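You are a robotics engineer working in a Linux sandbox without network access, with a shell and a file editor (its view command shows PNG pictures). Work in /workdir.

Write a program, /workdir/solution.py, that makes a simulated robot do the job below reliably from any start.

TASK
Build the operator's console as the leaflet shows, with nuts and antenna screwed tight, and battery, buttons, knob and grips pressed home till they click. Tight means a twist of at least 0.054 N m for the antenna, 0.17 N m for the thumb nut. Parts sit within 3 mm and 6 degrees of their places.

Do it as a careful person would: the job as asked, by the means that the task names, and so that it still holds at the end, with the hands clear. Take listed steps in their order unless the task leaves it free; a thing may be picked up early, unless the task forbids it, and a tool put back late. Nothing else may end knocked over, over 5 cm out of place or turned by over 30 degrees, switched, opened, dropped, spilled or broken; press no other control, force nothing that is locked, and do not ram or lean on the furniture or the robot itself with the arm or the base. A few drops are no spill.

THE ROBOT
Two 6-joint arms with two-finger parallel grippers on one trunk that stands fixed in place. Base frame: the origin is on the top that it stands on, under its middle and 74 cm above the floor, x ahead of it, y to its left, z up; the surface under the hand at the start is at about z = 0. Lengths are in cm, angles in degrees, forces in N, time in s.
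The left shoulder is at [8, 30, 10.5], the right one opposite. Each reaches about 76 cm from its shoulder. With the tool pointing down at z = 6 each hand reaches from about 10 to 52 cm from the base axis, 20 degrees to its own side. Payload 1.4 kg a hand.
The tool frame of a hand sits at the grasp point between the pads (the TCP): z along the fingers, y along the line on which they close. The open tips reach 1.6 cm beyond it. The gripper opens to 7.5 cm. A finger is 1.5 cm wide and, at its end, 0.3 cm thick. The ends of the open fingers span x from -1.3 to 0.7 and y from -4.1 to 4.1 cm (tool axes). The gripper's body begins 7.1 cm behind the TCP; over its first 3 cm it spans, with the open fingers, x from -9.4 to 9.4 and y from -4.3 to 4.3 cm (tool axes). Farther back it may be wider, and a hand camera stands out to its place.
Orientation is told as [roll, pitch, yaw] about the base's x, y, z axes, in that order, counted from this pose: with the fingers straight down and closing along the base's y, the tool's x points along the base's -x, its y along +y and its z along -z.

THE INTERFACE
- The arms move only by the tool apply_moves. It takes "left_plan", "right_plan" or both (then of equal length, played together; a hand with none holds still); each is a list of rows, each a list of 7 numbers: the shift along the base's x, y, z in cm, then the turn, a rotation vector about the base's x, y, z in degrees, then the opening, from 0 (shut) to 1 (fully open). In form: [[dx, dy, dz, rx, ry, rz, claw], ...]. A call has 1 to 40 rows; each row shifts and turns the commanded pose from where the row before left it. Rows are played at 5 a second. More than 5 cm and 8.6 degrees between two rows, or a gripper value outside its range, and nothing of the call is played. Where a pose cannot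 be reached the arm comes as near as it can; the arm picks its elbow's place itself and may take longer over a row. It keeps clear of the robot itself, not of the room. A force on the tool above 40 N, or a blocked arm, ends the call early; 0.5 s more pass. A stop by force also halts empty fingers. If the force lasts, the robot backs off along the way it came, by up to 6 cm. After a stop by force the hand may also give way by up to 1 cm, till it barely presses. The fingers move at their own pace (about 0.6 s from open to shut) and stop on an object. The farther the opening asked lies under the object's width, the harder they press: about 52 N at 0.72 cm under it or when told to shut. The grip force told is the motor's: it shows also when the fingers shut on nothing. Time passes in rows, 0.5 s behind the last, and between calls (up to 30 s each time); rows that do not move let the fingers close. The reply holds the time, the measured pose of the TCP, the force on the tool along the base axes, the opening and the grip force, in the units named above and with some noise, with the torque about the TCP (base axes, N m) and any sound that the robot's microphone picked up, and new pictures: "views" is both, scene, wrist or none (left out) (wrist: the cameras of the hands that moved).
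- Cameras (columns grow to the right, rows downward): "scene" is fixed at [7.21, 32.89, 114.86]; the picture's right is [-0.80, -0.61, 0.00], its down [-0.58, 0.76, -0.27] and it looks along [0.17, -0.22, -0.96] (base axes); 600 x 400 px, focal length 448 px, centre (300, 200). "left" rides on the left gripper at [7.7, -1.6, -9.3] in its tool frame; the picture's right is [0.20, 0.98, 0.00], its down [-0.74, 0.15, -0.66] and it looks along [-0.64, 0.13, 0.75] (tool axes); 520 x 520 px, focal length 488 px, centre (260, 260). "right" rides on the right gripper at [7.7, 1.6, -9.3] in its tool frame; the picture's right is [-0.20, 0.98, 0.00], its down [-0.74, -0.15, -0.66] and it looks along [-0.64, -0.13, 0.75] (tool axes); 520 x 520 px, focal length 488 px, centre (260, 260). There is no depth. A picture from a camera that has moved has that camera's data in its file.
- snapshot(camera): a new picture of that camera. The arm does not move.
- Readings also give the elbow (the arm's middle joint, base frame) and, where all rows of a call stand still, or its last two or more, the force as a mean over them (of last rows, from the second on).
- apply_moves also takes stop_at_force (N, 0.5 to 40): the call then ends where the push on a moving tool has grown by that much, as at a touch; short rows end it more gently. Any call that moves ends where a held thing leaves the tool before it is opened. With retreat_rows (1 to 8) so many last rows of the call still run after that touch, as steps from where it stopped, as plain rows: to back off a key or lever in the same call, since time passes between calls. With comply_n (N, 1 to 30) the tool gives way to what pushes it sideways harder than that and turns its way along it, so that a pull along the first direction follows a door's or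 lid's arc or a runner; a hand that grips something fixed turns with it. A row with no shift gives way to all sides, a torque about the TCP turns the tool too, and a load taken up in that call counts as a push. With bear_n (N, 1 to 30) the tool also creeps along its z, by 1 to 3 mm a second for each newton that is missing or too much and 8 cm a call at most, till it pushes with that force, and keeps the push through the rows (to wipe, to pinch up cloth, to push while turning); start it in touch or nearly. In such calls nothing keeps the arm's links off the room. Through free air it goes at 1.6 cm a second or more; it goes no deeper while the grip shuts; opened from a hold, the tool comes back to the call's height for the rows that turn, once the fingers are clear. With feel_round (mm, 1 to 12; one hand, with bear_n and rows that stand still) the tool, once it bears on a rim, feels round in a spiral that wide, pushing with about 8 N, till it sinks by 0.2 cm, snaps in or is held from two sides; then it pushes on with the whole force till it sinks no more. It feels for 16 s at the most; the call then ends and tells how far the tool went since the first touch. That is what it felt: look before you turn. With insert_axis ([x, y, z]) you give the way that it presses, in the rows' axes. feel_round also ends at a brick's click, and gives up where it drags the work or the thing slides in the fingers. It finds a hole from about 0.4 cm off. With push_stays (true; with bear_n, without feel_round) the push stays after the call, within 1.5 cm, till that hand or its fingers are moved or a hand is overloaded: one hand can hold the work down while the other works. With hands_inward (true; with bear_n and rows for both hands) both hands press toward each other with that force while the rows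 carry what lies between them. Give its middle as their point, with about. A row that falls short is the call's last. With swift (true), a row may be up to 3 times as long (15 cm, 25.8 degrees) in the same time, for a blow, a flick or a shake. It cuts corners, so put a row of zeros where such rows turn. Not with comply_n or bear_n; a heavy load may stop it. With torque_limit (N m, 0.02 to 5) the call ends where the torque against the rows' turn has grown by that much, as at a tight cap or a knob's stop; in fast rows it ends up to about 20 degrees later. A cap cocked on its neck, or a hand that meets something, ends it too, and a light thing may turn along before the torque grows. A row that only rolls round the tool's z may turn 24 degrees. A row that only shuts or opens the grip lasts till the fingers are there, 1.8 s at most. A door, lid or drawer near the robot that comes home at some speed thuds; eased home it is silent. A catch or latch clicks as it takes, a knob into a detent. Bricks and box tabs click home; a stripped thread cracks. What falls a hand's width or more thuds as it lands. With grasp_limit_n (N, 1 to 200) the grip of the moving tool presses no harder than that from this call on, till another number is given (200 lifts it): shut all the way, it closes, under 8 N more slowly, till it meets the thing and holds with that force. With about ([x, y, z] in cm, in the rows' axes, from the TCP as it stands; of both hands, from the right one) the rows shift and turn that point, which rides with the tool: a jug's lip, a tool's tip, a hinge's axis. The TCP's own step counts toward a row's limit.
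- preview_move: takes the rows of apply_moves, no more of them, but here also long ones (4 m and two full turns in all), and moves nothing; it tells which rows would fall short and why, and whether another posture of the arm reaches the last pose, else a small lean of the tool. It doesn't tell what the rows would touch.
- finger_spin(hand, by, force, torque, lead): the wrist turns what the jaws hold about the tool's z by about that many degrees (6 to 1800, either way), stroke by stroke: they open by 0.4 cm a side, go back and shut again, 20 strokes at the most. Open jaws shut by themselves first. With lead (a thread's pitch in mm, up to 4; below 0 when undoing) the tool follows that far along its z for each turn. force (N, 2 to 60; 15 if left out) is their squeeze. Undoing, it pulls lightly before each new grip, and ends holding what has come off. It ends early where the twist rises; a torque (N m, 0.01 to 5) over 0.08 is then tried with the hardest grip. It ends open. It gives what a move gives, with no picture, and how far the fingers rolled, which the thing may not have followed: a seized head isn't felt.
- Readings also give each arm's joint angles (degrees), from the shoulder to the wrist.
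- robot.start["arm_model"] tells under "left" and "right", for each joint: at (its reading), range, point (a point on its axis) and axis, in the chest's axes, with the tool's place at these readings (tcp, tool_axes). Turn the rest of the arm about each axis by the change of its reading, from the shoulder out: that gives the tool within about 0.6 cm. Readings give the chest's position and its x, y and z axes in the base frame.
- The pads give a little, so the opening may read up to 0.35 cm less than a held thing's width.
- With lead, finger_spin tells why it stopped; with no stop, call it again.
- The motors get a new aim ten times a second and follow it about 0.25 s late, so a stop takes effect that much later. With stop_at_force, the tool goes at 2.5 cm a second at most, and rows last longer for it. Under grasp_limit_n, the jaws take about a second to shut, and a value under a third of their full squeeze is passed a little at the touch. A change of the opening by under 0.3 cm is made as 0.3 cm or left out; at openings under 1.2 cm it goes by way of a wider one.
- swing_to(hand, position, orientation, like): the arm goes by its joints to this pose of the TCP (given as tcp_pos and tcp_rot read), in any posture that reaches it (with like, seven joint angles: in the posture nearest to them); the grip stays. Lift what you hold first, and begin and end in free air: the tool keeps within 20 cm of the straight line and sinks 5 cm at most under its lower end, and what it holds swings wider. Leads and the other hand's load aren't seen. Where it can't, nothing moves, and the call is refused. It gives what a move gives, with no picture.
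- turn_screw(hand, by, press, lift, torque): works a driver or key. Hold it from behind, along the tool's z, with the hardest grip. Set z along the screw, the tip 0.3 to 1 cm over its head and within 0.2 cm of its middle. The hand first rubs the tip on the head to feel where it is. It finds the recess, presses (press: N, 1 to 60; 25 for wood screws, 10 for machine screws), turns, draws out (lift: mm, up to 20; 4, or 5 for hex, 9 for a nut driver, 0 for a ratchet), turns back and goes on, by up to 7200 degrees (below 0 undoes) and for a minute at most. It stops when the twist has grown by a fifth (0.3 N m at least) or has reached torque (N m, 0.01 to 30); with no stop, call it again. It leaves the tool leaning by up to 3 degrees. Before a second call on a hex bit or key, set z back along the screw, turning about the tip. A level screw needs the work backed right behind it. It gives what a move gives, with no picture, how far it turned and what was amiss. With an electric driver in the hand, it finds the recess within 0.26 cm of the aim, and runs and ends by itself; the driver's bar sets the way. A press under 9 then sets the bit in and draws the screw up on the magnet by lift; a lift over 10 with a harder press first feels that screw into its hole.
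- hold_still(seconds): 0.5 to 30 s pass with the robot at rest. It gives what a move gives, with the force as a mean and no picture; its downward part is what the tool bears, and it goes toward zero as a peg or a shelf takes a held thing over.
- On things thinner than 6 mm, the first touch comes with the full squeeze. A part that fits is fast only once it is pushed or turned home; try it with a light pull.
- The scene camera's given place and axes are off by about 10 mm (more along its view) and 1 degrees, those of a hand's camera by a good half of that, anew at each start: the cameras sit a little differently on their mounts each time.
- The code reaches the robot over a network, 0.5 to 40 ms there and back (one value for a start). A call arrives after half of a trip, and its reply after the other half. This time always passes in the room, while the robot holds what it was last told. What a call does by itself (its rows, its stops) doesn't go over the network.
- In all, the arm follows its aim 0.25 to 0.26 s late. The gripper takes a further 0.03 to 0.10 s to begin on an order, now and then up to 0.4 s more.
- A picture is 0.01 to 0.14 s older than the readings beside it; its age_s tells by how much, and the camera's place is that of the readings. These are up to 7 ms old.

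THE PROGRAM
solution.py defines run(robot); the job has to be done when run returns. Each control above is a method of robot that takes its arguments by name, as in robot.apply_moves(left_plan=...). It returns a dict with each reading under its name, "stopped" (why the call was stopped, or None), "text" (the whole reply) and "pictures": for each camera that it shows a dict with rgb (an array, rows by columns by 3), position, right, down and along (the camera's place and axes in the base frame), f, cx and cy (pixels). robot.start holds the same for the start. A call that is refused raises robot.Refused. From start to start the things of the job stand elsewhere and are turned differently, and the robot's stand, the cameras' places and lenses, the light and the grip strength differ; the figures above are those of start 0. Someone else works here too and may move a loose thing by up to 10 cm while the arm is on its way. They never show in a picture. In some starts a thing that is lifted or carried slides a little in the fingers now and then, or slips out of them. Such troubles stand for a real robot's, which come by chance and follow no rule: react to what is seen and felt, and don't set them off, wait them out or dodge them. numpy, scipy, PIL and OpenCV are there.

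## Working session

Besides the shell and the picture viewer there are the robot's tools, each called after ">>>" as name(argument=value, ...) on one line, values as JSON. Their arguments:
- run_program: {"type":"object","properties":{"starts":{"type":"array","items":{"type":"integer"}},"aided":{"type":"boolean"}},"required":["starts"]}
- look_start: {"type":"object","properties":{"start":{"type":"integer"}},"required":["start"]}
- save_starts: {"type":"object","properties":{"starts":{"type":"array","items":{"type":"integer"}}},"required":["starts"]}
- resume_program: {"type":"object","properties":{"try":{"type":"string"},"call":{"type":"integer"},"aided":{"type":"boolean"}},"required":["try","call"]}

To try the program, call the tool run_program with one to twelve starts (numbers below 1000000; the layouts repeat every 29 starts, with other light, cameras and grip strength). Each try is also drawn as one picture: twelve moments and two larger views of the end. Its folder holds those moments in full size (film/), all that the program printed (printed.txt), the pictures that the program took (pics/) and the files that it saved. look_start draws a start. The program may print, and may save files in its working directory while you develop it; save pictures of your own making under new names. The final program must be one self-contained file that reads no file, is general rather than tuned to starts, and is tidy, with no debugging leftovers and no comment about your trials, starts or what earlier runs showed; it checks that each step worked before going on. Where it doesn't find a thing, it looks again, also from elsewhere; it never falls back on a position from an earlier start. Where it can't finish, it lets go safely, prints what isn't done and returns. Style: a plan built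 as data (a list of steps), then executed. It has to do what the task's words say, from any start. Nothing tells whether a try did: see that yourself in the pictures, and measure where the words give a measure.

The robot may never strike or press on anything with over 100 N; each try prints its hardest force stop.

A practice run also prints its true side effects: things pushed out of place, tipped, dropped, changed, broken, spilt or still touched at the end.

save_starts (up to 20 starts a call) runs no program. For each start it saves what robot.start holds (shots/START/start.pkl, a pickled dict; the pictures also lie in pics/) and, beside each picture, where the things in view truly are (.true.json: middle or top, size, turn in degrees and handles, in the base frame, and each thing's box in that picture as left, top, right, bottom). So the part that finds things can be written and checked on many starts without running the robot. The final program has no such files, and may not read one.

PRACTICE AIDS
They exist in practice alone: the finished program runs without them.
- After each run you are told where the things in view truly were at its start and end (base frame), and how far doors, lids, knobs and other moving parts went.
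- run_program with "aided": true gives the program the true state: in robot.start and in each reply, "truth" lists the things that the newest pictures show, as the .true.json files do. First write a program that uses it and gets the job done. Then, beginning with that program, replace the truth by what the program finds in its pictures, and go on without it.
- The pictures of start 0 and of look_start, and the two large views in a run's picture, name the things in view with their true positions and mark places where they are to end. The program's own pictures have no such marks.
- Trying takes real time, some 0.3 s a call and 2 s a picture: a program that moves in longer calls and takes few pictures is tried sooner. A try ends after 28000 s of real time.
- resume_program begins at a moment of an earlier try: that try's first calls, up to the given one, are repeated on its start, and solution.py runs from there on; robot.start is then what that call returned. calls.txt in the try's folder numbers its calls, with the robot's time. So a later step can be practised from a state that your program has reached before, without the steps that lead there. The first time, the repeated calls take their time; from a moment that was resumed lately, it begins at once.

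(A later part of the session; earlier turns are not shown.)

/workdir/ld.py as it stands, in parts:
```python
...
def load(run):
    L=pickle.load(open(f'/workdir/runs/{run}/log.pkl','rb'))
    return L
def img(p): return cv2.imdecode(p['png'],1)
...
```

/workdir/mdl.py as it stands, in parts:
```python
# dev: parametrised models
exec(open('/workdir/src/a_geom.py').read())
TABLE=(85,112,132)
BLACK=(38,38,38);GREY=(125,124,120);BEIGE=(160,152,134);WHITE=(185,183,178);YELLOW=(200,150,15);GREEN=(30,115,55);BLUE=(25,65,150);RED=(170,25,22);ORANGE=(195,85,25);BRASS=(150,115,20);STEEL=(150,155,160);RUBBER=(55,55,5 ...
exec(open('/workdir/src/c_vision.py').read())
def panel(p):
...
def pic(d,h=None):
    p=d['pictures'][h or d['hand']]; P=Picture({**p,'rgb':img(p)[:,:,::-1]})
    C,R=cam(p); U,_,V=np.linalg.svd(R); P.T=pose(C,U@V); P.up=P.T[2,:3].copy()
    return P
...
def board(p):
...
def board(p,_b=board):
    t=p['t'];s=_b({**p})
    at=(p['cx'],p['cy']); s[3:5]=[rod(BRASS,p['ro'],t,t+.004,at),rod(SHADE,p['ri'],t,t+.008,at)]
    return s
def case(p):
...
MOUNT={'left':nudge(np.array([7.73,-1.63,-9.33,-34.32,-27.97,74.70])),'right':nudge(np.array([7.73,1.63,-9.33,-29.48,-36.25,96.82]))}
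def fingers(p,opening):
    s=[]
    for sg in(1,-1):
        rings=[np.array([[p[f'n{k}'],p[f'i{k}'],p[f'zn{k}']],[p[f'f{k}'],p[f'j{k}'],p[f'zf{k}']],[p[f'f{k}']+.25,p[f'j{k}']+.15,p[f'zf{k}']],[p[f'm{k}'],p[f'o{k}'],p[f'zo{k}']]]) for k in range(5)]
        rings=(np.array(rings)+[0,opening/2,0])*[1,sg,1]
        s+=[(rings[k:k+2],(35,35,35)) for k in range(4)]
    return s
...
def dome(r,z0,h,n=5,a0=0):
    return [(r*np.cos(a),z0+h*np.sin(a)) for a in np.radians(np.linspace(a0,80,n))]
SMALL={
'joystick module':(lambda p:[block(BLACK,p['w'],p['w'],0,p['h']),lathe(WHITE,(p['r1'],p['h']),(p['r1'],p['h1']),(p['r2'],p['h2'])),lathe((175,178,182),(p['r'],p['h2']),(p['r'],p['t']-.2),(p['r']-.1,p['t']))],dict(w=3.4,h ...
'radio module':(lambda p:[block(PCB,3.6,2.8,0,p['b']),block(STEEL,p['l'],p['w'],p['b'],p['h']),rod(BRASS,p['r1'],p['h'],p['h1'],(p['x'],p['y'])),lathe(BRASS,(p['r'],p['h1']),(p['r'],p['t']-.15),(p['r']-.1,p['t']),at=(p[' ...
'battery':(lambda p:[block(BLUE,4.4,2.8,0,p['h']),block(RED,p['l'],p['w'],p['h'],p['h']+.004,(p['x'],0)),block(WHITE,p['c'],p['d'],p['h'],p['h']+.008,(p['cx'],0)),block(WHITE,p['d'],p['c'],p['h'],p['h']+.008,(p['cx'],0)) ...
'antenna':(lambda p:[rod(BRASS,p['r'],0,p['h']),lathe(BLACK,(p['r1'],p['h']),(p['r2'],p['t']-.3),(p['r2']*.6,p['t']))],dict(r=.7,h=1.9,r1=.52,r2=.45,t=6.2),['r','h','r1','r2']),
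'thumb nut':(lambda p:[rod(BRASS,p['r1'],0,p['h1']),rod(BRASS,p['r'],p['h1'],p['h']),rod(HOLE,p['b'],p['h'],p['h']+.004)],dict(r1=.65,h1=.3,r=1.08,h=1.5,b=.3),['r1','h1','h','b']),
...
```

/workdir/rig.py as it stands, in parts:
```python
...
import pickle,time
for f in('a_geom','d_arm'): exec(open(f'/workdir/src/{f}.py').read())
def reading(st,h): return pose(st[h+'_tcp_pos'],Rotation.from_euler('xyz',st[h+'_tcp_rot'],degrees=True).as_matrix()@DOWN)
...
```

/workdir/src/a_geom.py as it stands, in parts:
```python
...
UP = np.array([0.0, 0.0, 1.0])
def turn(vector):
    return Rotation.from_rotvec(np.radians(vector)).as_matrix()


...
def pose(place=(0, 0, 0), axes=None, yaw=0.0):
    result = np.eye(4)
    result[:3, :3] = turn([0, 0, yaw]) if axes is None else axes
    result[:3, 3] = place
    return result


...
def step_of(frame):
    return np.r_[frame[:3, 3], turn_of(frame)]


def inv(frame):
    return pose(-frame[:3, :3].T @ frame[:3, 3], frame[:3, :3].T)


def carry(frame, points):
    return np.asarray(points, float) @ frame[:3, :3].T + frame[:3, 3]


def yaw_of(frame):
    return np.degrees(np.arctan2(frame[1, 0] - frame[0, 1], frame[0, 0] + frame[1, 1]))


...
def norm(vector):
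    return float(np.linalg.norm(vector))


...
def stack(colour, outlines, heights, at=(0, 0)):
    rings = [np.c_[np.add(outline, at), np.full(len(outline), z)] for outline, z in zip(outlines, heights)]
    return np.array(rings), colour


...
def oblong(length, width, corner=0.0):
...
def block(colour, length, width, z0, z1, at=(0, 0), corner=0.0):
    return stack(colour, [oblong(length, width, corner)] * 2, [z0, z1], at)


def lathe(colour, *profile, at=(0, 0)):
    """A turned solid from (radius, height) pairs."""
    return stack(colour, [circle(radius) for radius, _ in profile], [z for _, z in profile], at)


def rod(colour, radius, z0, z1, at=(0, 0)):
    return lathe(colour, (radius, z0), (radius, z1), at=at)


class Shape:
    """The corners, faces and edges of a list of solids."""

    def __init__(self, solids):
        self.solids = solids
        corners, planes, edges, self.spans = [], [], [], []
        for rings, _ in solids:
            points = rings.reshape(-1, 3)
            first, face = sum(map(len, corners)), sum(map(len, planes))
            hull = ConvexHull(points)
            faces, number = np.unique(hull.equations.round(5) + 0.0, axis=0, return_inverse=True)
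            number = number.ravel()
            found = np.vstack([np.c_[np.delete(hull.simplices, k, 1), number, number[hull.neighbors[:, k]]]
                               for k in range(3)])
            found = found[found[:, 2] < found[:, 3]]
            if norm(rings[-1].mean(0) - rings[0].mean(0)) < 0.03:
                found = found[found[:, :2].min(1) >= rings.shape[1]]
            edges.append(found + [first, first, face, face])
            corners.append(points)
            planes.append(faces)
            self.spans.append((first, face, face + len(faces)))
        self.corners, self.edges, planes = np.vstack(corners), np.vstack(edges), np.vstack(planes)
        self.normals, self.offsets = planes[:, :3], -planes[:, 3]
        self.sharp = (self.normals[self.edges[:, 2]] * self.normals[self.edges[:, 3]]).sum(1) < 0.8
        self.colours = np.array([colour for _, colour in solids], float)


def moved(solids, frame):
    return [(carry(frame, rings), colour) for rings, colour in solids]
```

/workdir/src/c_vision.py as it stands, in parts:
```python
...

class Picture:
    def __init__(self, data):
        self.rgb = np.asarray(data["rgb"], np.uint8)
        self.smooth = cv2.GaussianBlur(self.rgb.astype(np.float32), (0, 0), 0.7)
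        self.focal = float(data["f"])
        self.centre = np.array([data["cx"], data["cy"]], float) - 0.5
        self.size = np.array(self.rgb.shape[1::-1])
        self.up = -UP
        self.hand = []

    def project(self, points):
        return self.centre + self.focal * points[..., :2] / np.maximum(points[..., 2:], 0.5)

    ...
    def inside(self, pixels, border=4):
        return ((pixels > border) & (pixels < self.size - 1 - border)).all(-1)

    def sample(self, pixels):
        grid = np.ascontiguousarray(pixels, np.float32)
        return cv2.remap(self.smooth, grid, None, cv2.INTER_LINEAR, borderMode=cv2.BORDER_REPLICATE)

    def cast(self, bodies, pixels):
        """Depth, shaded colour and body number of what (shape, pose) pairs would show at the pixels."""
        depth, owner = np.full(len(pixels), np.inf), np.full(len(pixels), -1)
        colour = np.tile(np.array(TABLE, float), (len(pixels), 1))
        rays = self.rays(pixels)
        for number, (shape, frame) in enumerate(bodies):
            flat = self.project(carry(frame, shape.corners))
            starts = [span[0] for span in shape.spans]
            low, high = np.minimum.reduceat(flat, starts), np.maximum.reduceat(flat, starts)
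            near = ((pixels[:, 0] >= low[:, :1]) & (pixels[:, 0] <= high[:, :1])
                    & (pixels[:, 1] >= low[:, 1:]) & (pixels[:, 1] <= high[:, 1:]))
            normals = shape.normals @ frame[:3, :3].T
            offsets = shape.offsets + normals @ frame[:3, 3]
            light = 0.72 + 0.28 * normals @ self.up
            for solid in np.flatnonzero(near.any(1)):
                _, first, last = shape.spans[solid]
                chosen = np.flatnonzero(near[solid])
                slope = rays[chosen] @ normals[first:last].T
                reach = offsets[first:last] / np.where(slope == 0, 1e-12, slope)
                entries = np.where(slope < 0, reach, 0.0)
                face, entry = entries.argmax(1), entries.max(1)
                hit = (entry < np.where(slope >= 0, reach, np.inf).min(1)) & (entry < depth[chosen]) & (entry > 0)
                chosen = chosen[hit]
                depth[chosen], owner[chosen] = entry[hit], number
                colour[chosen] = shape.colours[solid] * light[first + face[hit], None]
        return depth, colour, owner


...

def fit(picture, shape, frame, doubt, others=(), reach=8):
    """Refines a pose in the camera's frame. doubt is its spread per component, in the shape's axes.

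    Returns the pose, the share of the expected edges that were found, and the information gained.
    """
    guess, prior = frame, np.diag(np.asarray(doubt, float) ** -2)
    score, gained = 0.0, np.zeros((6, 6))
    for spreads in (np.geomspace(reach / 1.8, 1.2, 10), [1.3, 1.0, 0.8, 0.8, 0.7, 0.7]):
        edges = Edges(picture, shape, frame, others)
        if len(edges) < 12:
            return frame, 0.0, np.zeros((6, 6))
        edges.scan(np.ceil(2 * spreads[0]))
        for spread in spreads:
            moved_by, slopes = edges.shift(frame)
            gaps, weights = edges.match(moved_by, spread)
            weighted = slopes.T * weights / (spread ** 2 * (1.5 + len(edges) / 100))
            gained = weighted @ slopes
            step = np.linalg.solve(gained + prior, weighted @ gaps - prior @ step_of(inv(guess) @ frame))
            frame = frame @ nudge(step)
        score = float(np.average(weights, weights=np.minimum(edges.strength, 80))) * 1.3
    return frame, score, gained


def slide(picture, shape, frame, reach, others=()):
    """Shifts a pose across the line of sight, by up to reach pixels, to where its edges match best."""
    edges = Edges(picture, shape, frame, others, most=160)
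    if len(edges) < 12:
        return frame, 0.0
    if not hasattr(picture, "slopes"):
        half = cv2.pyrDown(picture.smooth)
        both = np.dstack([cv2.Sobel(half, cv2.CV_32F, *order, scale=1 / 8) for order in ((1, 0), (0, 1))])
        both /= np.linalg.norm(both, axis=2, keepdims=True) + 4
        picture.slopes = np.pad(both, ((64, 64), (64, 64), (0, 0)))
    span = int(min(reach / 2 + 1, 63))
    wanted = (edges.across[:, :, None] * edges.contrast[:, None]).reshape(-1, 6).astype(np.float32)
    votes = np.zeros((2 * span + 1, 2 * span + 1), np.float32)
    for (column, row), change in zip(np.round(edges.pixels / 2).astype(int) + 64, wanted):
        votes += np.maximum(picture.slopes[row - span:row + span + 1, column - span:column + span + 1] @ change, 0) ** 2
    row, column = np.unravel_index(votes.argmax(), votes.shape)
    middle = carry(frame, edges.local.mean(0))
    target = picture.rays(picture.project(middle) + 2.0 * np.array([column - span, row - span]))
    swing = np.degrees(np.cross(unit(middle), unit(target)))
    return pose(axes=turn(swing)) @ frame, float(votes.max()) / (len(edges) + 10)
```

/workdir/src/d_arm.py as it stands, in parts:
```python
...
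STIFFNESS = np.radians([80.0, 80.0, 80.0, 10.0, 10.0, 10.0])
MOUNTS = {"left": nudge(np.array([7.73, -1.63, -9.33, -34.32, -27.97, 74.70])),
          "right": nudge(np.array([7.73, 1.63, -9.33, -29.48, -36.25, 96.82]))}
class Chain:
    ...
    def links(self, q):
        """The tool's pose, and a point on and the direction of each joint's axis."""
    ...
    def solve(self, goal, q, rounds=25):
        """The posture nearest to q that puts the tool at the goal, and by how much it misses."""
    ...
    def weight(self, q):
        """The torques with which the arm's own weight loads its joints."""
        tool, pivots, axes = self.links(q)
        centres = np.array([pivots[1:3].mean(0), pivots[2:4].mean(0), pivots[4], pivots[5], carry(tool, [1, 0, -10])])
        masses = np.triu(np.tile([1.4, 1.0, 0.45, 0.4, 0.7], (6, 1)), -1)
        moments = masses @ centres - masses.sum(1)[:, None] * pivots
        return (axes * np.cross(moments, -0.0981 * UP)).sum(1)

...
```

View /workdir/tmp/a.png

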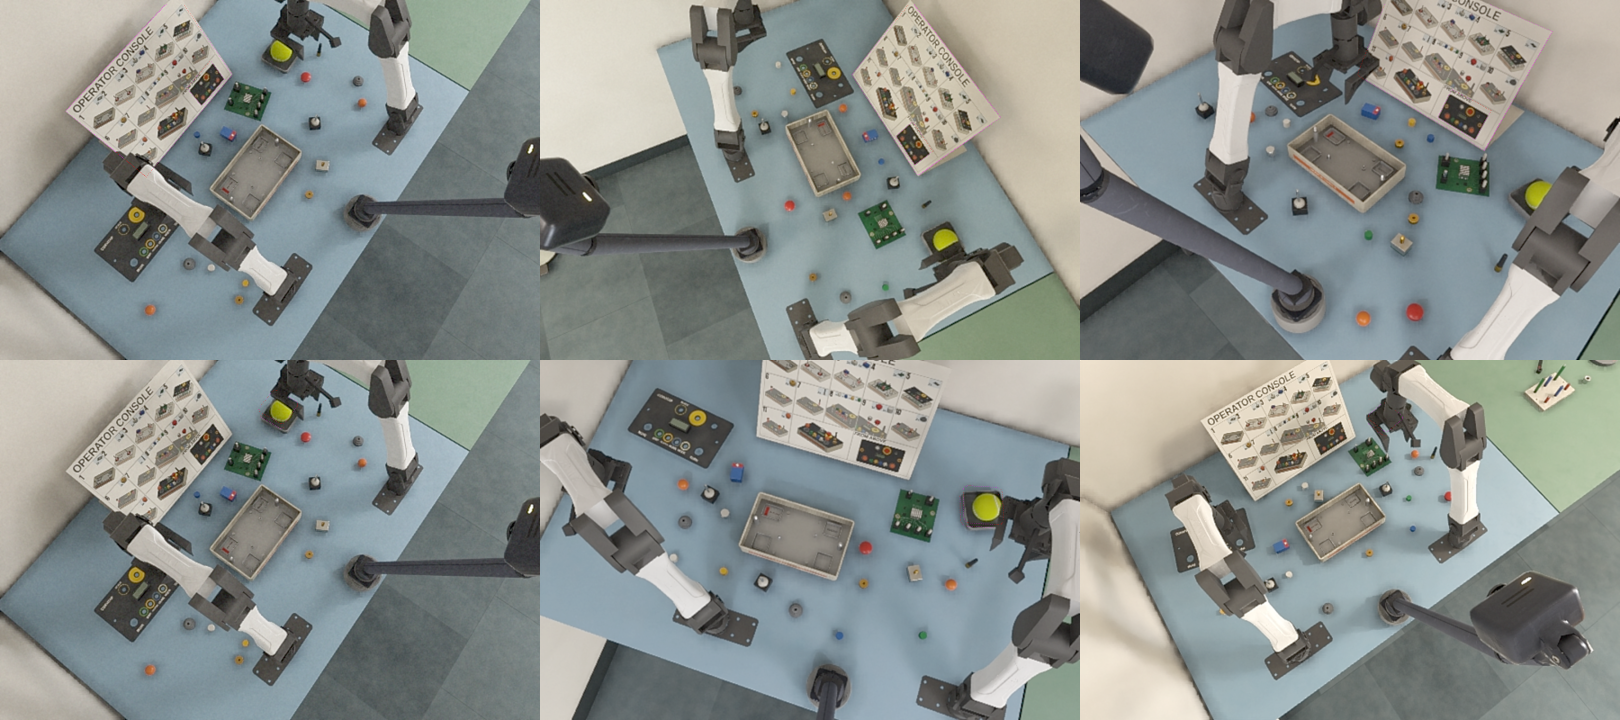

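```bash
cd /workdir && export OMP_NUM_THREADS=1 && cat > t17.py <<'EOF'
from mdl import *
import pickle
np.set_printoptions(precision=2,suppress=True,linewidth=160)
def tab(rgb):
    p=cv2.GaussianBlur(rgb,(0,0),2)[::4,::4].reshape(-1,3).astype(float)+1;l=np.log(p)
    m=(l[:,2]-l[:,0]>.15)&(l[:,2]-l[:,0]<.8)&(l[:,1]-l[:,0]>.08)&(l[:,2]-l[:,1]>0)&(p[:,1]>55)
    return np.median(p[m],0),m.mean()
o=[]
for s in range(29):
    d=pickle.load(open(f'shots/{s}/start.pkl','rb'))
    for h in MOUNT: t,f=tab(d['pictures'][h]['rgb']);o.append([*t,np.log(t[0]/t[1]),np.log(t[2]/t[1]),f])
o=np.array(o);print(o.min(0),o.mean(0),o.max(0),sep='\n')
cams=pickle.load(open('tmp/cams.pkl','rb'));LL={r:load(r) for r in{c[0] for c in cams}};FI=pickle.load(open('tmp/fing.pkl','rb'));sm=pickle.load(open('tmp/small.pkl','rb'));pars=pickle.load(open('tmp/pars.pkl','rb'))
G={}
for r,i,C,M in cams: d=LL[r][i];G.setdefault((r,d['hand']),[]).append(tab(img(d['pictures'][d['hand']])[:,:,::-1].copy())[0])
for k,v in G.items(): v=np.array(v);print(k,v.mean(0),np.log(v[:,1]).std().round(3),np.log(v[:,[0,2]]/v[:,1:2]).std(0))
extra={'stop':[('007_start2',(19.0,-24.3,1))],'dial knob':[('007_start2',(23.5,4.3,1))]}
S={n:b(sm[n]) for n,(b,_,_) in SMALL.items()};S['face panel']=panel(pars[1]);S['circuit board']=board(pars[2]);S['case']=case(pars[0]);cs=pickle.load(open('tmp/cases.pkl','rb'))
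for name,sol in S.items():
    sh=Shape(sol);c=[];acc={}
    for r,i,C,M in cams:
        s=int(r.split('start')[1])
        for p,yaw in[(t['centre'],t['yaw']) for t in LL[r][0]['truth'] if t['name']==name]+[(p,0) for rr,p in extra.get(name,[]) if rr==r]+[((*cs[s][:2],0),cs[s][2])]*(name=='case'):
            v=carry(inv(C),p);px=260+487*v[:2]/v[2]
            if 5<v[2]<40 and 40<px[0]<480 and 40<px[1]<400: c.append((r,i,C,M,p,yaw or 0))
    for r,i,C,M,p,yaw in c[::len(c)//16+1]:
        d=LL[r][i];P=pic(d);P.up=np.zeros(3);P.hand=[(Shape(fingers(FI,7.5)),inv(M))];T,_=slide(P,sh,inv(C)@pose([*p[:2],0],yaw=yaw),40);T,s,_=fit(P,sh,T,[.5,.5,.5,.3,.3,4],reach=6)
        if s<.7: continue
        f=P.project(carry(T,sh.corners));px=np.random.uniform(f.min(0),f.max(0),(1500,2));px=px[P.inside(px)];_,col,own=P.cast([(sh,T),*P.hand],px);ob=P.sample(px[None])[0]*np.array(TABLE)/tab(P.rgb)[0]
        for u in np.unique((col[own==0]/.72).round(),axis=0):
            m=(own==0)&(abs(col/.72-u).max(1)<1)
            if m.sum()>15: acc.setdefault(tuple(u.astype(int).tolist()),[]).append(np.median(ob[m],0))
    print(name,*[f'{k}->{np.median(v,0).round().astype(int)}±{np.log(np.sum(v,1)).std():.2f}' for k,v in acc.items()])
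EOF
time python t17.py
```

```text
[66.   84.   93.   -0.31  0.01  0.02]
[ 97.55 119.22 128.5   -0.2    0.07   0.49]
[135.   157.   170.    -0.14   0.15   0.7 ]
('007_start2', 'left') [103.14 125.76 140.45] 0.089 [0.01 0.01]
('007_start2', 'right') [105.33 131.4  148.48] 0.116 [0.01 0.01]
('007_start7', 'left') [ 97.57 117.39 121.68] 0.079 [0.01 0.  ]
('007_start7', 'right') [105.15 128.73 142.78] 0.123 [0.01 0.01]
('007_start10', 'left') [ 98.55 114.27 116.97] 0.132 [0.01 0.02]
('007_start10', 'right') [103.53 123.88 130.55] 0.055 [0.01 0.  ]
('007_start14', 'left') [ 85.49 112.   122.2 ] 0.08 [0.02 0.  ]
('007_start14', 'right') [ 92.59 114.98 125.47] 0.054 [0.01 0.01]
joystick module (38, 38, 38)->[21 22 23]±0.12 (175, 178, 182)->[74 85 95]±0.14 (185, 183, 178)->[133 136 133]±0.10
radio module (12, 65, 30)->[16 39 34]±0.19 (150, 115, 20)->[92 71 22]±0.11 (150, 155, 160)->[102 102  97]±0.17
battery (25, 65, 150)->[ 28  61 119]±0.20 (170, 25, 22)->[138  49  47]±0.15 (185, 183, 178)->[193 187 183]±0.00
antenna (38, 38, 38)->[19 21 23]±0.15 (150, 115, 20)->[58 54 16]±0.10
thumb nut (10, 12, 14)->[24 16  3]±0.49 (150, 115, 20)->[90 65 13]±0.12
dial knob (150, 155, 160)->[ 69  90 102]±0.05 (185, 183, 178)->[147 153 156]±0.12
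stop
dust boot (55, 55, 58)->[52 57 58]±0.11 (10, 12, 14)->[10 10 10]±0.97
ball grip (195, 85, 25)->[134  63  20]±0.10
green button (30, 115, 55)->[26 80 43]±0.17
yellow button (200, 150, 15)->[129 103  14]±0.15
blue button (25, 65, 150)->[ 24  60 117]±0.11
white button (185, 183, 178)->[144 149 147]±0.12
face panel (38, 38, 38)->[34 36 37]±0.08 (200, 150, 15)->[155 130  16]±0.05 (50, 65, 78)->[44 58 70]±0.11 (100, 110, 90)->[79 93 77]±0.06
circuit board (12, 65, 30)->[17 43 24]±0.08 (38, 38, 38)->[15 17 17]±0.09 (185, 183, 178)->[92 96 90]±0.13 (150, 155, 160)->[45 59 65]±0.00
case (125, 124, 120)->[100 104 102]±0.09 (160, 152, 134)->[118 119 113]±0.10 (195, 85, 25)->[146  76  39]±0.12 (150, 150, 150)->[88 91 89]±0.04
real	0m7.056s
user	0m6.932s
sys	0m0.112s
```

```bash
cd /workdir && cp src/c_vision.py old_vision.py && cp src/a_geom.py old_geom.py && cp src/d_arm.py old_arm.py && sed -i "s#/workdir/src/c_vision.py#/workdir/old_vision.py#; s#/workdir/src/a_geom.py#/workdir/old_geom.py#" mdl.py && python - <<'EOF'
s=open('src/a_geom.py').read()
s=s.replace('''def yaw_of(frame):''','''def transfer(frame, about):
    """The matrix that turns a small step in the axes of about into the same motion in the axes of frame."""
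    between = inv(frame) @ about
    axes = between[:3, :3]
    return np.block([[axes, np.radians(np.cross(between[:3, 3], axes.T)).T], [np.zeros((3, 3)), axes]])


def yaw_of(frame):''')
s=s.replace('''class Shape:''','''def dome(radius, base, height, start=0):
    return [(radius * np.cos(angle), base + height * np.sin(angle)) for angle in np.radians(np.arange(start, 81, 16))]


def moved(solids, frame):
    return [(carry(frame, rings), colour) for rings, colour in solids]


class Shape:''')
s=s[:s.rindex('\n\ndef moved')]
s=s.replace('''        self.colours = np.array([colour for _, colour in solids], float)
''','''        self.colours = np.array([colour for _, colour in solids], float)
        self.middle = (self.corners.min(0) + self.corners.max(0)) / 2
        self.size = norm(np.ptp(self.corners, axis=0))
''')
open('src/a_geom.py','w').write(s)

s=open('src/c_vision.py').read()
s=s.replace('''class Picture:
    def __init__(self, data):
        self.rgb = np.asarray(data["rgb"], np.uint8)
        self.smooth = cv2.GaussianBlur(self.rgb.astype(np.float32), (0, 0), 0.7)
''','''def hue(colours):
    """Two measures of tint and one of brightness."""
    logs = np.log(np.asarray(colours, np.float32) + 6)
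    return np.stack([logs[..., 0] - logs[..., 1], logs[..., 2] - logs[..., 1], logs.mean(-1)], -1)


def likeness(seen, expected):
    seen, expected = hue(seen), hue(expected)
    tint = 0.11 + 0.22 * np.linalg.norm(expected[..., :2], axis=-1)
    gaps = seen - expected
    return np.exp(-0.5 * ((gaps[..., :2] ** 2).sum(-1) / tint ** 2 + (gaps[..., 2] / 0.55) ** 2))


class Picture:
    """A hand camera's picture, balanced on the table's colour. The rows that show the gripper's body are cut off."""

    def __init__(self, data, gain):
        self.smooth = cv2.GaussianBlur(np.asarray(data["rgb"], np.float32)[:-44], (0, 0), 0.7)
        pixels = self.smooth[::4, ::4].reshape(-1, 3)
        tints = hue(pixels * gain)
        for tolerance in (0.16, 0.08):
            table = (np.linalg.norm(tints[:, :2] - hue(TABLE)[:2], axis=1) < tolerance) & (tints[:, 2] > 4.1)
            if table.mean() > 0.06:
                gain = (TABLE / np.median(pixels[table], axis=0)).astype(np.float32)
                tints = hue(pixels * gain)
        self.gain = gain
        self.smooth *= gain
''')
s=s.replace("self.size = np.array(self.rgb.shape[1::-1])","self.size = np.array(self.smooth.shape[1::-1])")
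s=s.replace('''    def cast(self, bodies''','''    @cached_property
    def bare(self):
        """Where the picture shows the table, lit or in shadow."""
        tints = hue(cv2.GaussianBlur(self.smooth, (0, 0), 1.2)) - hue(TABLE)
        return (np.linalg.norm(tints[..., :2], axis=-1) < 0.13) & (np.abs(tints[..., 2] + 0.2) < 0.8)

    @cached_property
    def slopes(self):
        half = cv2.pyrDown(self.smooth)
        both = np.dstack([cv2.Sobel(half, cv2.CV_32F, *order, scale=1 / 8) for order in ((1, 0), (0, 1))])
        return np.pad(both / (np.linalg.norm(both, axis=2, keepdims=True) + 4), ((64, 64), (64, 64), (0, 0)))

    def frames(self, shape, frame):
        """The corners of the box in which a shape appears, or None where it is out of view."""
        points = carry(frame, shape.corners)
        flat = self.project(points[points[:, 2] > 2])
        if len(flat) and (flat.max(0) > 0).all() and (flat.min(0) < self.size).all():
            return flat.min(0), flat.max(0)
        return None

    def cover(self, bodies):
        mask = np.zeros(self.size[::-1], np.uint8)
        for shape, frame in bodies:
            for rings, _ in shape.solids:
                flat = np.clip(self.project(carry(frame, rings.reshape(-1, 3))), -5000, 5000)
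                cv2.fillConvexPoly(mask, cv2.convexHull(flat.round().astype(np.int32)), 1)
        return mask

    def cast(self, bodies''')
s=s.replace('''def fit(picture, shape, frame, doubt, others=(), reach=8):
    """Refines a pose in the camera's frame. doubt is its spread per component, in the shape's axes.

    Returns the pose, the share of the expected edges that were found, and the information gained.
    """
    guess, prior = frame, np.diag(np.asarray(doubt, float) ** -2)
''','''class Sight:
    """How much of a shape should be in view, and whether its colours or those of the table are there."""

    def __init__(self, picture, shape, frame, others=()):
        self.share = self.area = self.likeness = self.bare = 0.0
        box = picture.frames(shape, frame)
        if box is None:
            return
        low, high = np.maximum(box[0], -300), np.minimum(box[1], picture.size + 300)
        grid = low + (high - low) * (np.indices((26, 26)).reshape(2, -1).T + 0.5) / 26
        depth, colour, owner = picture.cast([(shape, frame)], grid)
        shown = np.flatnonzero((owner == 0) & picture.inside(grid, 1))
        shown = shown[picture.cast([*others, *picture.hand], grid[shown])[0] > depth[shown]]
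        if len(shown):
            self.share, self.area = len(shown) / (owner == 0).sum(), len(shown) * np.prod(high - low) / len(grid)
            self.likeness = float(likeness(picture.sample(grid[None, shown])[0], colour[shown]).mean())
            self.bare = float(picture.bare[tuple(grid[shown].astype(int).T[::-1])].mean())


def fit(picture, shape, guess, doubt, others=(), start=None, reach=8):
    """Refines a pose in the camera's frame; doubt is the covariance of the guess, in the shape's axes.

    Returns the pose, the share of the expected edges that were found, and the information gained.
    """
    frame, prior = guess if start is None else start, np.linalg.inv(doubt)
''')
a=s.index('    if not hasattr(picture, "slopes")');b=s.index('    span = int(min(reach')
s=s[:a]+s[b:]
open('src/c_vision.py','w').write(s)

s=open('src/d_arm.py').read()
a=s.index('        centres = np.array([pivots[1:3]')
s=s[:a]+'''        hand = tool[..., None, :3, :] @ [1.0, 0.0, -10.0, 1.0]
        centres = np.concatenate([(pivots[..., 1:3, :] + pivots[..., 2:4, :]) / 2, pivots[..., 4:, :], hand], -2)
        moments = MASSES @ centres - MASSES.sum(1)[:, None] * pivots
        return (axes * np.cross(moments, -0.0981 * UP)).sum(-1)

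    def drag(self, q):
        """How far each joint trails its command."""
        return np.array([0.42, 0.35, 0.4, 0.75, 0.8, 0.9]) + [0, 0.11, 0.12, 0, 0, 0] * np.abs(self.weight(q))
'''
s=s.replace('''MOUNTS =''','''MASSES = np.triu(np.tile([1.4, 1.0, 0.45, 0.4, 0.7], (6, 1)), -1)
SAG = np.array([0.0, 0.04, 0.0, 0.5, 0.7, 0.0])
PLAY = np.array([0.15, 0.03, 0.0, 0.06, 0.1, 0.17])
MOUNTS =''')
open('src/d_arm.py','w').write(s)
s=open('src/a_geom.py').read()
open('src/a_geom.py','w').write("from functools import cached_property\n\n"+s)
EOF
sed -i "s#for f in('a_geom','d_arm'): exec(open(f'/workdir/src/{f}.py').read())#for f in('old_geom','old_arm'): exec(open(f'/workdir/{f}.py').read())#" rig.py
cat > src/b_parts.py <<'EOF'
# ----------------------------------------------------------------------------------------------
# The things on the table. The console's axes: x to the operator's right, y to the back, z up
# ----------------------------------------------------------------------------------------------

TABLE, SHADE, HOLE = (85, 112, 132), (44, 58, 70), (12, 12, 12)
BLACK, RUBBER, WHITE, PAPER = (29, 31, 32), (58, 63, 64), (150, 154, 152), (160, 163, 160)
GREY, LIP, BEIGE, STEEL, TIN = (102, 104, 102), (126, 128, 127), (133, 133, 122), (100, 118, 130), (118, 117, 110)
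GREEN, YELLOW, BLUE, RED, ORANGE = (30, 92, 50), (150, 122, 16), (28, 68, 132), (145, 38, 38), (152, 71, 23)
BRASS, RESIN, SCREEN, LIME = (112, 84, 17), (17, 46, 26), (79, 93, 77), (115, 142, 12)

FLOOR, STANDOFF, RIM, FACE, STEM, STUD = 0.5, 1.1, 3.9, 4.3, 5.2, 5.6
STICKS = [(-8.0, -4.0), (8.0, -4.0)]
STUDS = [(-10.8, 0.6), (10.8, 0.6)]
PINS = [(4.2, 1.8), (-4.2, -1.5)]
KEYS = {"green": (GREEN, (-4.05, -4.3)), "yellow": (YELLOW, (-1.35, -4.3)),
        "blue": (BLUE, (1.35, -4.3)), "white": (WHITE, (4.05, -4.3))}
BATTERY, RADIO, DIAL, STOP = (-8.0, 4.2), (7.8, 4.4), (-2.8, 4.5), (2.6, 4.4)
PAINT = 0.004


def ring(colour, outer, inner, middle, z, at):
    return [rod(colour, outer, z, z + PAINT, at), rod(middle, inner, z, z + 2 * PAINT, at)]


def peg(colour, radius, z0, z1, at=(0, 0)):
    return lathe(colour, (radius, z0), (radius, z1 - 0.19), (radius - 0.09, z1), at=at)


def pocket(length, width, at):
    solids = []
    for side in range(4):
        span, breadth = (width, length) if side % 2 else (length, width)
        foot, top = (oblong(0.167, breadth + 0.11) + [span / 2 + gap, 0] for gap in (0.175, 0.27))
        wall = [stack(GREY, [foot, top], [FLOOR, 1.42]), stack(LIP, [top, top], [1.42, 1.42 + PAINT])]
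        solids += moved(wall, pose([*at, 0], yaw=90 * side))
    return solids


def case_solids():
    outer, inner = oblong(25, 15, 0.8), oblong(24.2, 14.2)
    corners = (outer[2::6] + outer[3::6]) / 2
    solids = [block(GREY, 24.2, 14.2, 0, FLOOR)]
    for side in range(4):
        after = (side + 1) % 4
        wall = [corners[side], *np.roll(outer, -6 * side, 0)[3:9], corners[after], inner[after], inner[side]]
        solids.append(stack(BEIGE, [wall, wall], [0, RIM]))
    for at in STICKS:
        solids += pocket(3.4, 3.4, at)
    solids += pocket(3.6, 2.8, RADIO) + pocket(4.4, 2.8, BATTERY)
    solids.append(block(RED, 0.87, 2.55, FLOOR, FLOOR + 0.04, (-9.59, 4.2)))
    solids += [rod(LIP, 0.38, FLOOR, STANDOFF, (x, y)) for x in (-4.2, 4.2) for y in (-5.4, 5.4)]
    solids += [rod(LIP, 0.47, FLOOR, STANDOFF, at) for at in PINS]
    for at in STUDS:
        solids += [rod(GREY, 0.63, FLOOR, RIM, at), rod(WHITE, 0.29, RIM, STUD, at)]
    return solids + moved([block(ORANGE, 20, 1.36, 0, PAINT, (0, 2.11))], pose([0, -7.5, 0], turn([90, 0, 0])))


def board_solids():
    solids = [block(RESIN, 10.4, 12.2, 0, 0.2), block(BLACK, 2.2, 1.95, 0.2, 1.4)]
    solids += [block(WHITE, 0.23, 2.0, 0.2, 2.0, (0.44 * fin - 1.1, 0)) for fin in range(6)]
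    for at in PINS:
        solids += ring(BRASS, 0.54, 0.34, SHADE, 0.2, at)
    for at in [at for _, at in KEYS.values()] + [DIAL, STOP]:
        size = 1.97 if at == STOP else 1.36
        solids += [block(BLACK, size, size, 0.2, 2.16, at), peg(STEEL if at == DIAL else WHITE, 0.3, 2.16, 4.1, at)]
    return solids


def panel_solids():
    solids = [block(BLACK, 25, 15, 0, 0.4, corner=0.8), block(BLACK, 5.55, 2.38, 0.4, 1.81),
              block(SCREEN, 4.83, 1.67, 1.81, 1.81 + PAINT), rod(SHADE, 0.62, 0.4, 0.4 + PAINT, RADIO)]
    for colour, at in KEYS.values():
        solids += ring(colour, 1.228, 0.955, BLACK, 0.4, at)
    solids += ring(WHITE, 1.56, 1.38, BLACK, 0.4, DIAL) + ring(YELLOW, 2.236, 0.836, BLACK, 0.4, STOP)
    solids += [rod(SHADE, 1.03, 0.4, 0.4 + PAINT, at) for at in STICKS]
    return solids + [rod(HOLE, 0.335, 0.4, 0.4 + PAINT, at) for at in STUDS]


def leaflet_solids():
    sheet = [block(PAPER, 42, 29.7, -0.3, 0, (0, 14.85)), block(BLACK, 11.2, 7.9, 0, PAINT, (12, 5.1))]
    return moved(sheet, pose([0, 0, 0.5], turn([58, 0, 0])))


class Kind:
    """A sort of thing: its looks, the turn after which it looks the same, and how it is gripped.

    level is the height at which the pads take it; widths are its sizes there along its y and x.
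    bulk stands for it where the hand has to keep clear of it.
    """

    def __init__(self, name, solids, period=0, level=None, widths=(), count=1, bulk=None):
        self.name, self.shape, self.period, self.count = name, Shape(solids), period, count
        self.level, self.widths = level, widths
        self.bulk = bulk or [solid for solid in solids if np.ptp(solid[0].reshape(-1, 3), axis=0).min() > 0.1]
        self.palette = np.unique(self.shape.colours, axis=0)


KINDS = {kind.name: kind for kind in [
    Kind("case", case_solids(), 360),
    Kind("leaflet", leaflet_solids(), 360,
         bulk=[block(PAPER, 43, 18 - y, 0, 3 + 1.75 * y, (0, 8.7 + y / 2)) for y in np.arange(0, 15, 1.5)]),
    Kind("dish", [block(RUBBER, 10, 10, 0, 2.5, corner=1.5), lathe(LIME, *dome(3.3, 4.4, 3.3, -48))], 90,
         bulk=[block(RUBBER, 10.5, 10.5, 0, 3), rod(LIME, 4.6, 0, 8)]),
    Kind("face panel", panel_solids(), 360, 1.3, (2.38, 5.55)),
    Kind("circuit board", board_solids(), 360, 1.25, (2.0, 2.43)),
    Kind("joystick module", [block(BLACK, 3.4, 3.4, 0, 2.3), lathe(WHITE, (1.22, 2.3), (1.08, 2.85)),
                             peg(STEEL, 0.3, 2.85, 7.2)], 90, 1.85, (3.4, 3.4), count=2),
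    Kind("radio module", [block(RESIN, 3.6, 2.8, 0, 0.42), block(STEEL, 3.59, 2.79, 0.42, 2.15),
                          block(TIN, 3.59, 2.79, 2.15, 2.15 + PAINT), rod(BRASS, 0.405, 2.15, 4.0),
                          peg(BRASS, 0.32, 4.0, 4.6)], 180, 1.8, (2.8, 3.6)),
    Kind("battery", [block(BLUE, 4.4, 2.8, 0, 2.35), block(RED, 1.04, 2.8, 2.35, 2.35 + PAINT, (-1.68, 0))]
         + [block(WHITE, *bar, 2.35, 2.35 + 2 * PAINT, (-1.7, 0)) for bar in ((0.75, 0.26), (0.26, 0.75))],
         360, 1.85, (2.8, 4.4)),
    Kind("antenna", [rod(BRASS, 0.7, 0, 1.79), lathe(BLACK, (0.58, 1.79), (0.485, 5.9), (0.29, 6.2))],
         level=1.2, widths=(1.4,)),
    Kind("dust boot", [rod(RUBBER, 1.7, 0, 0.75), rod(RUBBER, 1.26, 0.75, 1.32), rod(RUBBER, 0.8, 1.32, 1.85),
                       rod(HOLE, 0.335, 1.85, 1.85 + PAINT)], level=0.85, widths=(3.4,), count=2),
    Kind("stop button", [rod((60, 14, 14), 0.9, 0, 0.95), lathe(RED, (1.6, 0.95), *dome(1.6, 1.66, 0.45))],
         level=1.2, widths=(3.2,)),
    Kind("ball grip", [rod(ORANGE, 0.6, 0, 0.7), lathe(ORANGE, *dome(1.35, 1.4, 1.35, -48))],
         level=1.4, widths=(2.7,), count=2),
    Kind("dial knob", [lathe(STEEL, (1.1, 0), (1.015, 1.75)), rod(WHITE, 1.015, 1.75, 1.75 + PAINT)],
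         level=1.1, widths=(2.2,)),
    Kind("thumb nut", [rod(BRASS, 0.62, 0, 0.4), rod(BRASS, 1.08, 0.4, 1.5), rod(HOLE, 0.313, 1.5, 1.5 + PAINT)],
         level=1.05, widths=(2.2,), count=2),
    *[Kind(name + " button", [lathe(colour, (0.9, 0), (0.84, 1.39))], level=1.0, widths=(1.8,))
      for name, (colour, _) in KEYS.items()]]}

# One finger in the tool's frame, ring by ring from the tip, when the gripper is shut.
FINGER = np.array([[[0.63, 0.0, 1.6], [-0.41, 0.0, 1.55], [-0.16, 0.15, 1.55], [0.695, 0.27, 1.61]],
                   [[0.724, 0.0, 0.1], [-1.59, 0.0, 0.26], [-1.34, 0.15, 0.26], [0.7, 0.75, -1.08]],
                   [[0.647, 0.126, -2.0], [-2.61, 0.07, -0.85], [-2.36, 0.22, -0.85], [0.728, 1.1, -2.0]],
                   [[0.847, 0.385, -5.9], [-5.13, 0.24, -3.64], [-4.88, 0.39, -3.64], [0.69, 2.42, -5.09]],
                   [[0.7, 0.6, -7.5], [-7.5, 0.4, -7.0], [-7.25, 0.55, -7.0], [0.18, 2.44, -7.5]]])
PAD = np.array([0.0, 0.0, 1.0])
WIDEST = 7.5


def fingers(opening):
    return Shape([(((FINGER + [0, opening / 2, 0]) * [1, side, 1])[first:first + 2], BLACK)
                  for side in (1, -1) for first in range(4)])
EOF
cat > src/e_world.py <<'EOF'
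# ----------------------------------------------------------------------------------------------
# The world: one Kalman filter holds the errors of both arms and the places of all things
# ----------------------------------------------------------------------------------------------

OFFSETS, SLACK, MOUNT, STAND = (np.arange(6) + 6 * part for part in range(4))
ARM_DOUBT = np.r_[[2, 2, 2, 2.5, 2.5, 3], [0.08, 0.04, 0.05, 0.08, 0.08, 0.1],
                  [0.45, 0.45, 0.6, 0.5, 0.5, 0.5], [0.25, 0.25, 0.5, 0.5, 0.8, 0.1]]
FLAT = [0, 1, 5]


class Thing:
    """Its place is x, y and yaw on the table or, once fitted, in the case; rest is its pose on that place."""

    def __init__(self, kind, slots):
        self.kind, self.slots = kind, slots
        self.rest, self.parent, self.known = np.eye(4), None, False


class World:
    def __init__(self):
        kinds = [kind for kind in KINDS.values() for _ in range(kind.count)]
        first = 2 * len(ARM_DOUBT)
        self.things = [Thing(kind, first + 3 * number + np.arange(3)) for number, kind in enumerate(kinds)]
        self.case = self.things[0]
        self.cov = np.diag(np.r_[ARM_DOUBT, ARM_DOUBT, np.ones(3 * len(kinds))] ** 2)
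        self.state = np.zeros(len(self.cov))

    def forget(self, slots, values, spreads):
        self.cov[slots, :] = self.cov[:, slots] = 0
        self.state[slots], self.cov[slots, slots] = values, np.square(spreads)

    def loosen(self, slots, spreads):
        self.cov[slots, slots] += np.square(spreads)

    def put(self, thing, place, spreads=(3, 3, 20), rest=None, parent=None):
        thing.rest, thing.parent, thing.known = np.eye(4) if rest is None else rest, parent, True
        self.forget(thing.slots, place, spreads)

    def ground(self, thing):
        x, y, yaw = self.state[thing.slots]
        return (self.frame(thing.parent) if thing.parent else np.eye(4)) @ pose([x, y, 0], yaw=yaw)

    def frame(self, thing):
        return self.ground(thing) @ thing.rest

    def loose(self, name):
        return [thing for thing in self.things if thing.kind.name == name and thing.known and not thing.parent]

    def slopes(self, arm, frame, thing=None):
        """How the pose of a frame, as the arm's camera sees it, changes with each entry of the state."""
        slopes = np.zeros((6, len(self.state)))
        _, pivots, axes = arm.chain.links(arm.true(arm.link))
        local = inv(frame) @ arm.stand()
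        axes = axes @ local[:3, :3].T
        joints = np.c_[np.radians(np.cross(carry(local, pivots), axes)), axes].T
        slopes[:, arm.slots] = -np.c_[joints, joints, transfer(frame, arm.camera()), transfer(frame, arm.stand())]
        while thing:
            about = self.ground(thing) @ pose(yaw=-self.state[thing.slots[2]])
            slopes[:, thing.slots] = transfer(frame, about)[:, FLAT]
            thing = thing.parent
        return slopes

    def learn(self, slopes, doubt, step, gained):
        """Takes in a fit that began with this doubt and moved its pose by step."""
        link = self.cov @ slopes.T
        self.state += link @ np.linalg.solve(doubt, step)
        self.cov -= link @ np.linalg.solve(np.eye(6) + gained @ doubt, gained) @ link.T
        self.cov = (self.cov + self.cov.T) / 2


def model_doubt(shape, frame):
    """What a fit cannot tell, because a shape is never quite the thing: mostly its distance and its tilt."""
    ray = carry(inv(frame), [0, 0, 0]) - shape.middle
    doubt = np.diag(np.r_[[0.012] * 3, [0.06 + 1.5 / shape.size] * 3] ** 2)
    doubt[:3, :3] += np.outer(ray, ray) * (0.002 + 0.025 / shape.size) ** 2
    return doubt


class Match:
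    """A kind's shape fitted to a picture, from a guess with the given doubt."""

    def __init__(self, picture, shape, guess, doubt, others):
        self.doubt = doubt + model_doubt(shape, guess)
        depth = max(norm(carry(guess, shape.middle)), 8)
        blur = picture.focal / depth * np.sqrt(np.linalg.eigvalsh(doubt[:3, :3])[-1])
        start = slide(picture, shape, guess, 3 * blur, others)[0] if blur > 2.5 else guess
        self.frame, self.edges, self.gained = fit(picture, shape, guess, self.doubt, others, start)
        self.step = step_of(inv(guess) @ self.frame)
        self.surprise = float(self.step @ np.linalg.solve(self.doubt, self.step))
        self.sight = Sight(picture, shape, self.frame, others)
        self.merit = self.edges * self.sight.likeness * np.exp(-self.surprise / 60)
        self.good = self.edges > 0.5 and self.sight.likeness > 0.4 and self.surprise < 30


class Look:
    """Brings the world up to date with one picture of a hand's camera."""

    def __init__(self, world, arm, data):
        self.world, self.arm, self.seen = world, arm, {}
        self.picture = picture = Picture(data, arm.gain)
        arm.gain, picture.up = picture.gain, arm.camera()[2, :3]
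        world.forget(arm.slots[SLACK], 0, ARM_DOUBT[SLACK])
        world.loosen(arm.slots[OFFSETS], [0.02] * 6)
        world.loosen(world.case.slots, [0.02, 0.02, 0.05])
        hand = fingers(arm.opening)
        if not arm.mounted:
            self.find_fingers(hand)
        picture.hand = [(hand, inv(arm.mount()))]

    def body(self, thing):
        return thing.kind.shape, inv(self.arm.camera()) @ self.world.frame(thing)

    def bodies(self, shape=None, frame=None, but=None):
        """The known things that are in view, or those of them that overlap a shape."""
        box = self.picture.frames(shape, frame) if shape else (np.zeros(2), self.picture.size)
        bodies = [self.body(thing) for thing in self.world.things if thing.known and thing is not but]
        boxes = [self.picture.frames(*body) for body in bodies]
        return [body for body, other in zip(bodies, boxes)
                if box and other and (other[0] < box[1] + 10).all() and (other[1] > box[0] - 10).all()]

    def find_fingers(self, hand):
        """Where the fingers appear tells how the camera sits on the hand."""
        slopes = np.zeros((6, len(self.world.state)))
        slopes[:, self.arm.slots[MOUNT]] = -transfer(np.eye(4), self.arm.mount())
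        match = Match(self.picture, hand, inv(self.arm.mount()), slopes @ self.world.cov @ slopes.T, [])
        note("fingers", self.arm.name, match.edges, match.surprise, match.step)  #dbg
        if match.edges > 0.45 and match.surprise < 30:
            self.world.learn(slopes, match.doubt, match.step, match.gained)
            self.arm.mounted = True

    def track(self, thing, shift=0.0):
        """Fits a known thing where it should be, or within shift of that; forgets it where it has gone."""
        world = self.world
        shape, frame = self.body(thing)
        others = self.bodies(shape, frame, but=thing)
        sight = Sight(self.picture, shape, frame, others)
        if sight.area < 200 or (sight.share < 0.5 and sight.area < 5000) or norm(frame[:3, 3]) > 65:
            return False
        slopes = world.slopes(self.arm, world.frame(thing), thing)
        spreads = np.array([shift, shift, min(10, 60 / shape.size) * shift])
        leeway = slopes[:, thing.slots] * spreads
        match = Match(self.picture, shape, frame, slopes @ world.cov @ slopes.T + leeway @ leeway.T, others)
        note("  track", thing.kind.name, shift, "edges", match.edges, "like", match.sight.likeness, "surprise", match.surprise, "share", sight.share, "bare", sight.bare, match.step[:3], match.good)  #dbg
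        if match.good:
            world.loosen(thing.slots, spreads)
            world.learn(slopes, match.doubt, match.step, match.gained)
            self.seen[thing] = match
        elif not shift and not thing.parent:
            return self.track(thing, 0.7)
        elif sight.bare > 0.6 and not thing.parent and thing is not world.case:
            thing.known = False
        return match.good

    def track_all(self):
        for thing in self.world.things:
            if thing.known and self.picture.frames(*self.body(thing)):
                self.track(thing)

    def on_table(self, pixels, height):
        camera = self.arm.camera()
        rays = self.picture.rays(pixels) @ camera[:3, :3].T
        return camera[:3, 3] + rays * (height - camera[2, 3]) / np.minimum(rays[..., 2:], -0.05)

    def blobs(self):
        """The patches that are neither table nor anything known, largest first, each with its free outline."""
        picture = self.picture
        taken = picture.cover([*picture.hand, *(self.body(thing) for thing in self.seen)])
        taken = cv2.dilate(taken, np.ones((9, 9), np.uint8)) > 0
        mask = cv2.morphologyEx((~picture.bare & ~taken).astype(np.uint8), cv2.MORPH_OPEN, np.ones((4, 4), np.uint8))
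        free = cv2.erode((~taken).astype(np.uint8), np.ones((7, 7), np.uint8), borderValue=0) > 0
        count, labels, stats, _ = cv2.connectedComponentsWithStats(mask)
        for number in sorted(range(1, count), key=lambda number: -stats[number, 4]):
            if stats[number, 4] > 120:
                blob = (labels == number).astype(np.uint8)
                outline = max(cv2.findContours(blob, cv2.RETR_EXTERNAL, cv2.CHAIN_APPROX_NONE)[0], key=len)[:, 0]
                yield np.argwhere(blob)[:, ::-1], outline, free[outline[:, 1], outline[:, 0]]

    def guesses(self, kind, pixels, outline, free):
        """The poses on the table in which a thing of this kind could have made the patch."""
        shape, whole = kind.shape, free.mean() > 0.9
        chords = np.roll(self.on_table(outline, 1), -8, 0) - self.on_table(outline, 1)
        square = np.degrees(np.angle(((chords[:, 0] + 1j * chords[:, 1]) ** 4)[free & np.roll(free, -8)].sum())) / 4
        for rest in [np.eye(4)]:
            middle = carry(rest, shape.middle)
            spot = self.on_table(pixels.mean(0), 0.7 * middle[2])
            yaws = square + np.arange(0, kind.period or 1, 90)
            for yaw in np.concatenate([yaws - 22, yaws, yaws + 22]) if kind.period and shape.size < 16 else yaws:
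                ground = pose([*spot[:2], 0], yaw=yaw) @ pose([-middle[0], -middle[1], 0])
                frame = inv(self.arm.camera()) @ ground @ rest
                area = Sight(self.picture, shape, frame).area
                if (0.35 if whole else 0.2) * area < len(pixels) < 2.2 * area:
                    yield ground, rest, shape.size * (0.08 if whole else 0.16)

    def identify(self, kind, blob):
        """The best fit of a kind to a patch, with the place and rest that it stands for."""
        world, camera, ranked = self.world, self.arm.camera(), []
        for ground, rest, spread in self.guesses(kind, *blob):
            frame = inv(camera) @ ground @ rest
            frame, votes = slide(self.picture, kind.shape, frame, 2 * spread * self.picture.focal / norm(frame[:3, 3]))
            spot = self.on_table(self.picture.project(carry(frame @ inv(rest), [0, 0, 0])), 0)
            ranked.append((votes, pose(spot, ground[:3, :3]), rest))
        for _, ground, rest in sorted(ranked, key=lambda entry: -entry[0])[:3]:
            frame = inv(camera) @ ground @ rest
            slopes = world.slopes(self.arm, ground @ rest)
            leeway = transfer(ground @ rest, ground)[:, FLAT] * [0.3, 0.3, min(12, 80 / kind.shape.size)]
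            doubt = slopes @ world.cov @ slopes.T + leeway @ leeway.T
            match = Match(self.picture, kind.shape, frame, doubt, self.bodies(kind.shape, frame, but=None) if False else [])
            found = camera @ match.frame @ inv(rest)
            spot = self.on_table(self.picture.project(carry(match.frame @ inv(rest), [0, 0, 0])), 0)
            yield match, (*spot[:2], yaw_of(found)), rest

    def discover(self):
        """Finds out what the patches are that nothing accounts for."""
        world, claimed = self.world, np.zeros(self.picture.size[::-1], np.uint8)
        for blob in self.blobs():
            pixels = blob[0][::len(blob[0]) // 300 + 1]
            spot = self.on_table(pixels.mean(0), 0)
            if claimed[pixels[:, 1], pixels[:, 0]].mean() > 0.5 or norm(spot - self.arm.camera()[:3, 3]) > 60:
                continue
            colours, found = self.picture.smooth[pixels[:, 1], pixels[:, 0]], []
            for kind in KINDS.values():
                missing = [thing for thing in world.things if thing.kind is kind and thing not in self.seen
                           and not thing.parent and thing is not self.arm.held]
                if missing and likeness(colours[:, None], 0.85 * kind.palette).max(1).mean() > 0.45:
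                    found += [(*entry, missing) for entry in self.identify(kind, blob)]
            note(" blob", len(blob[0]), spot[:2], [(e[3][0].kind.name, round(e[0].merit, 2), round(e[0].edges, 2), round(e[0].sight.share, 2)) for e in sorted(found, key=lambda e: -e[0].merit)[:3]])  #dbg
            found = [entry for entry in found if entry[0].good and entry[0].edges > 0.62 and entry[0].merit > 0.4
                     and (entry[0].sight.share > 0.75 or entry[0].sight.area > 15000)]
            if found:
                match, place, rest, missing = max(found, key=lambda entry: entry[0].merit)
                thing = min(missing, key=lambda other: norm(world.state[other.slots[:2]] - place[:2]) if other.known else 3)
                world.put(thing, place, (0.3, 0.3, 5), rest)
                world.loosen(thing.slots, [0, 0, 0])
                thing.known = self.track(thing) or thing is world.case
                claimed |= self.picture.cover([self.body(thing)])
EOF
```

```text
(no output)
```

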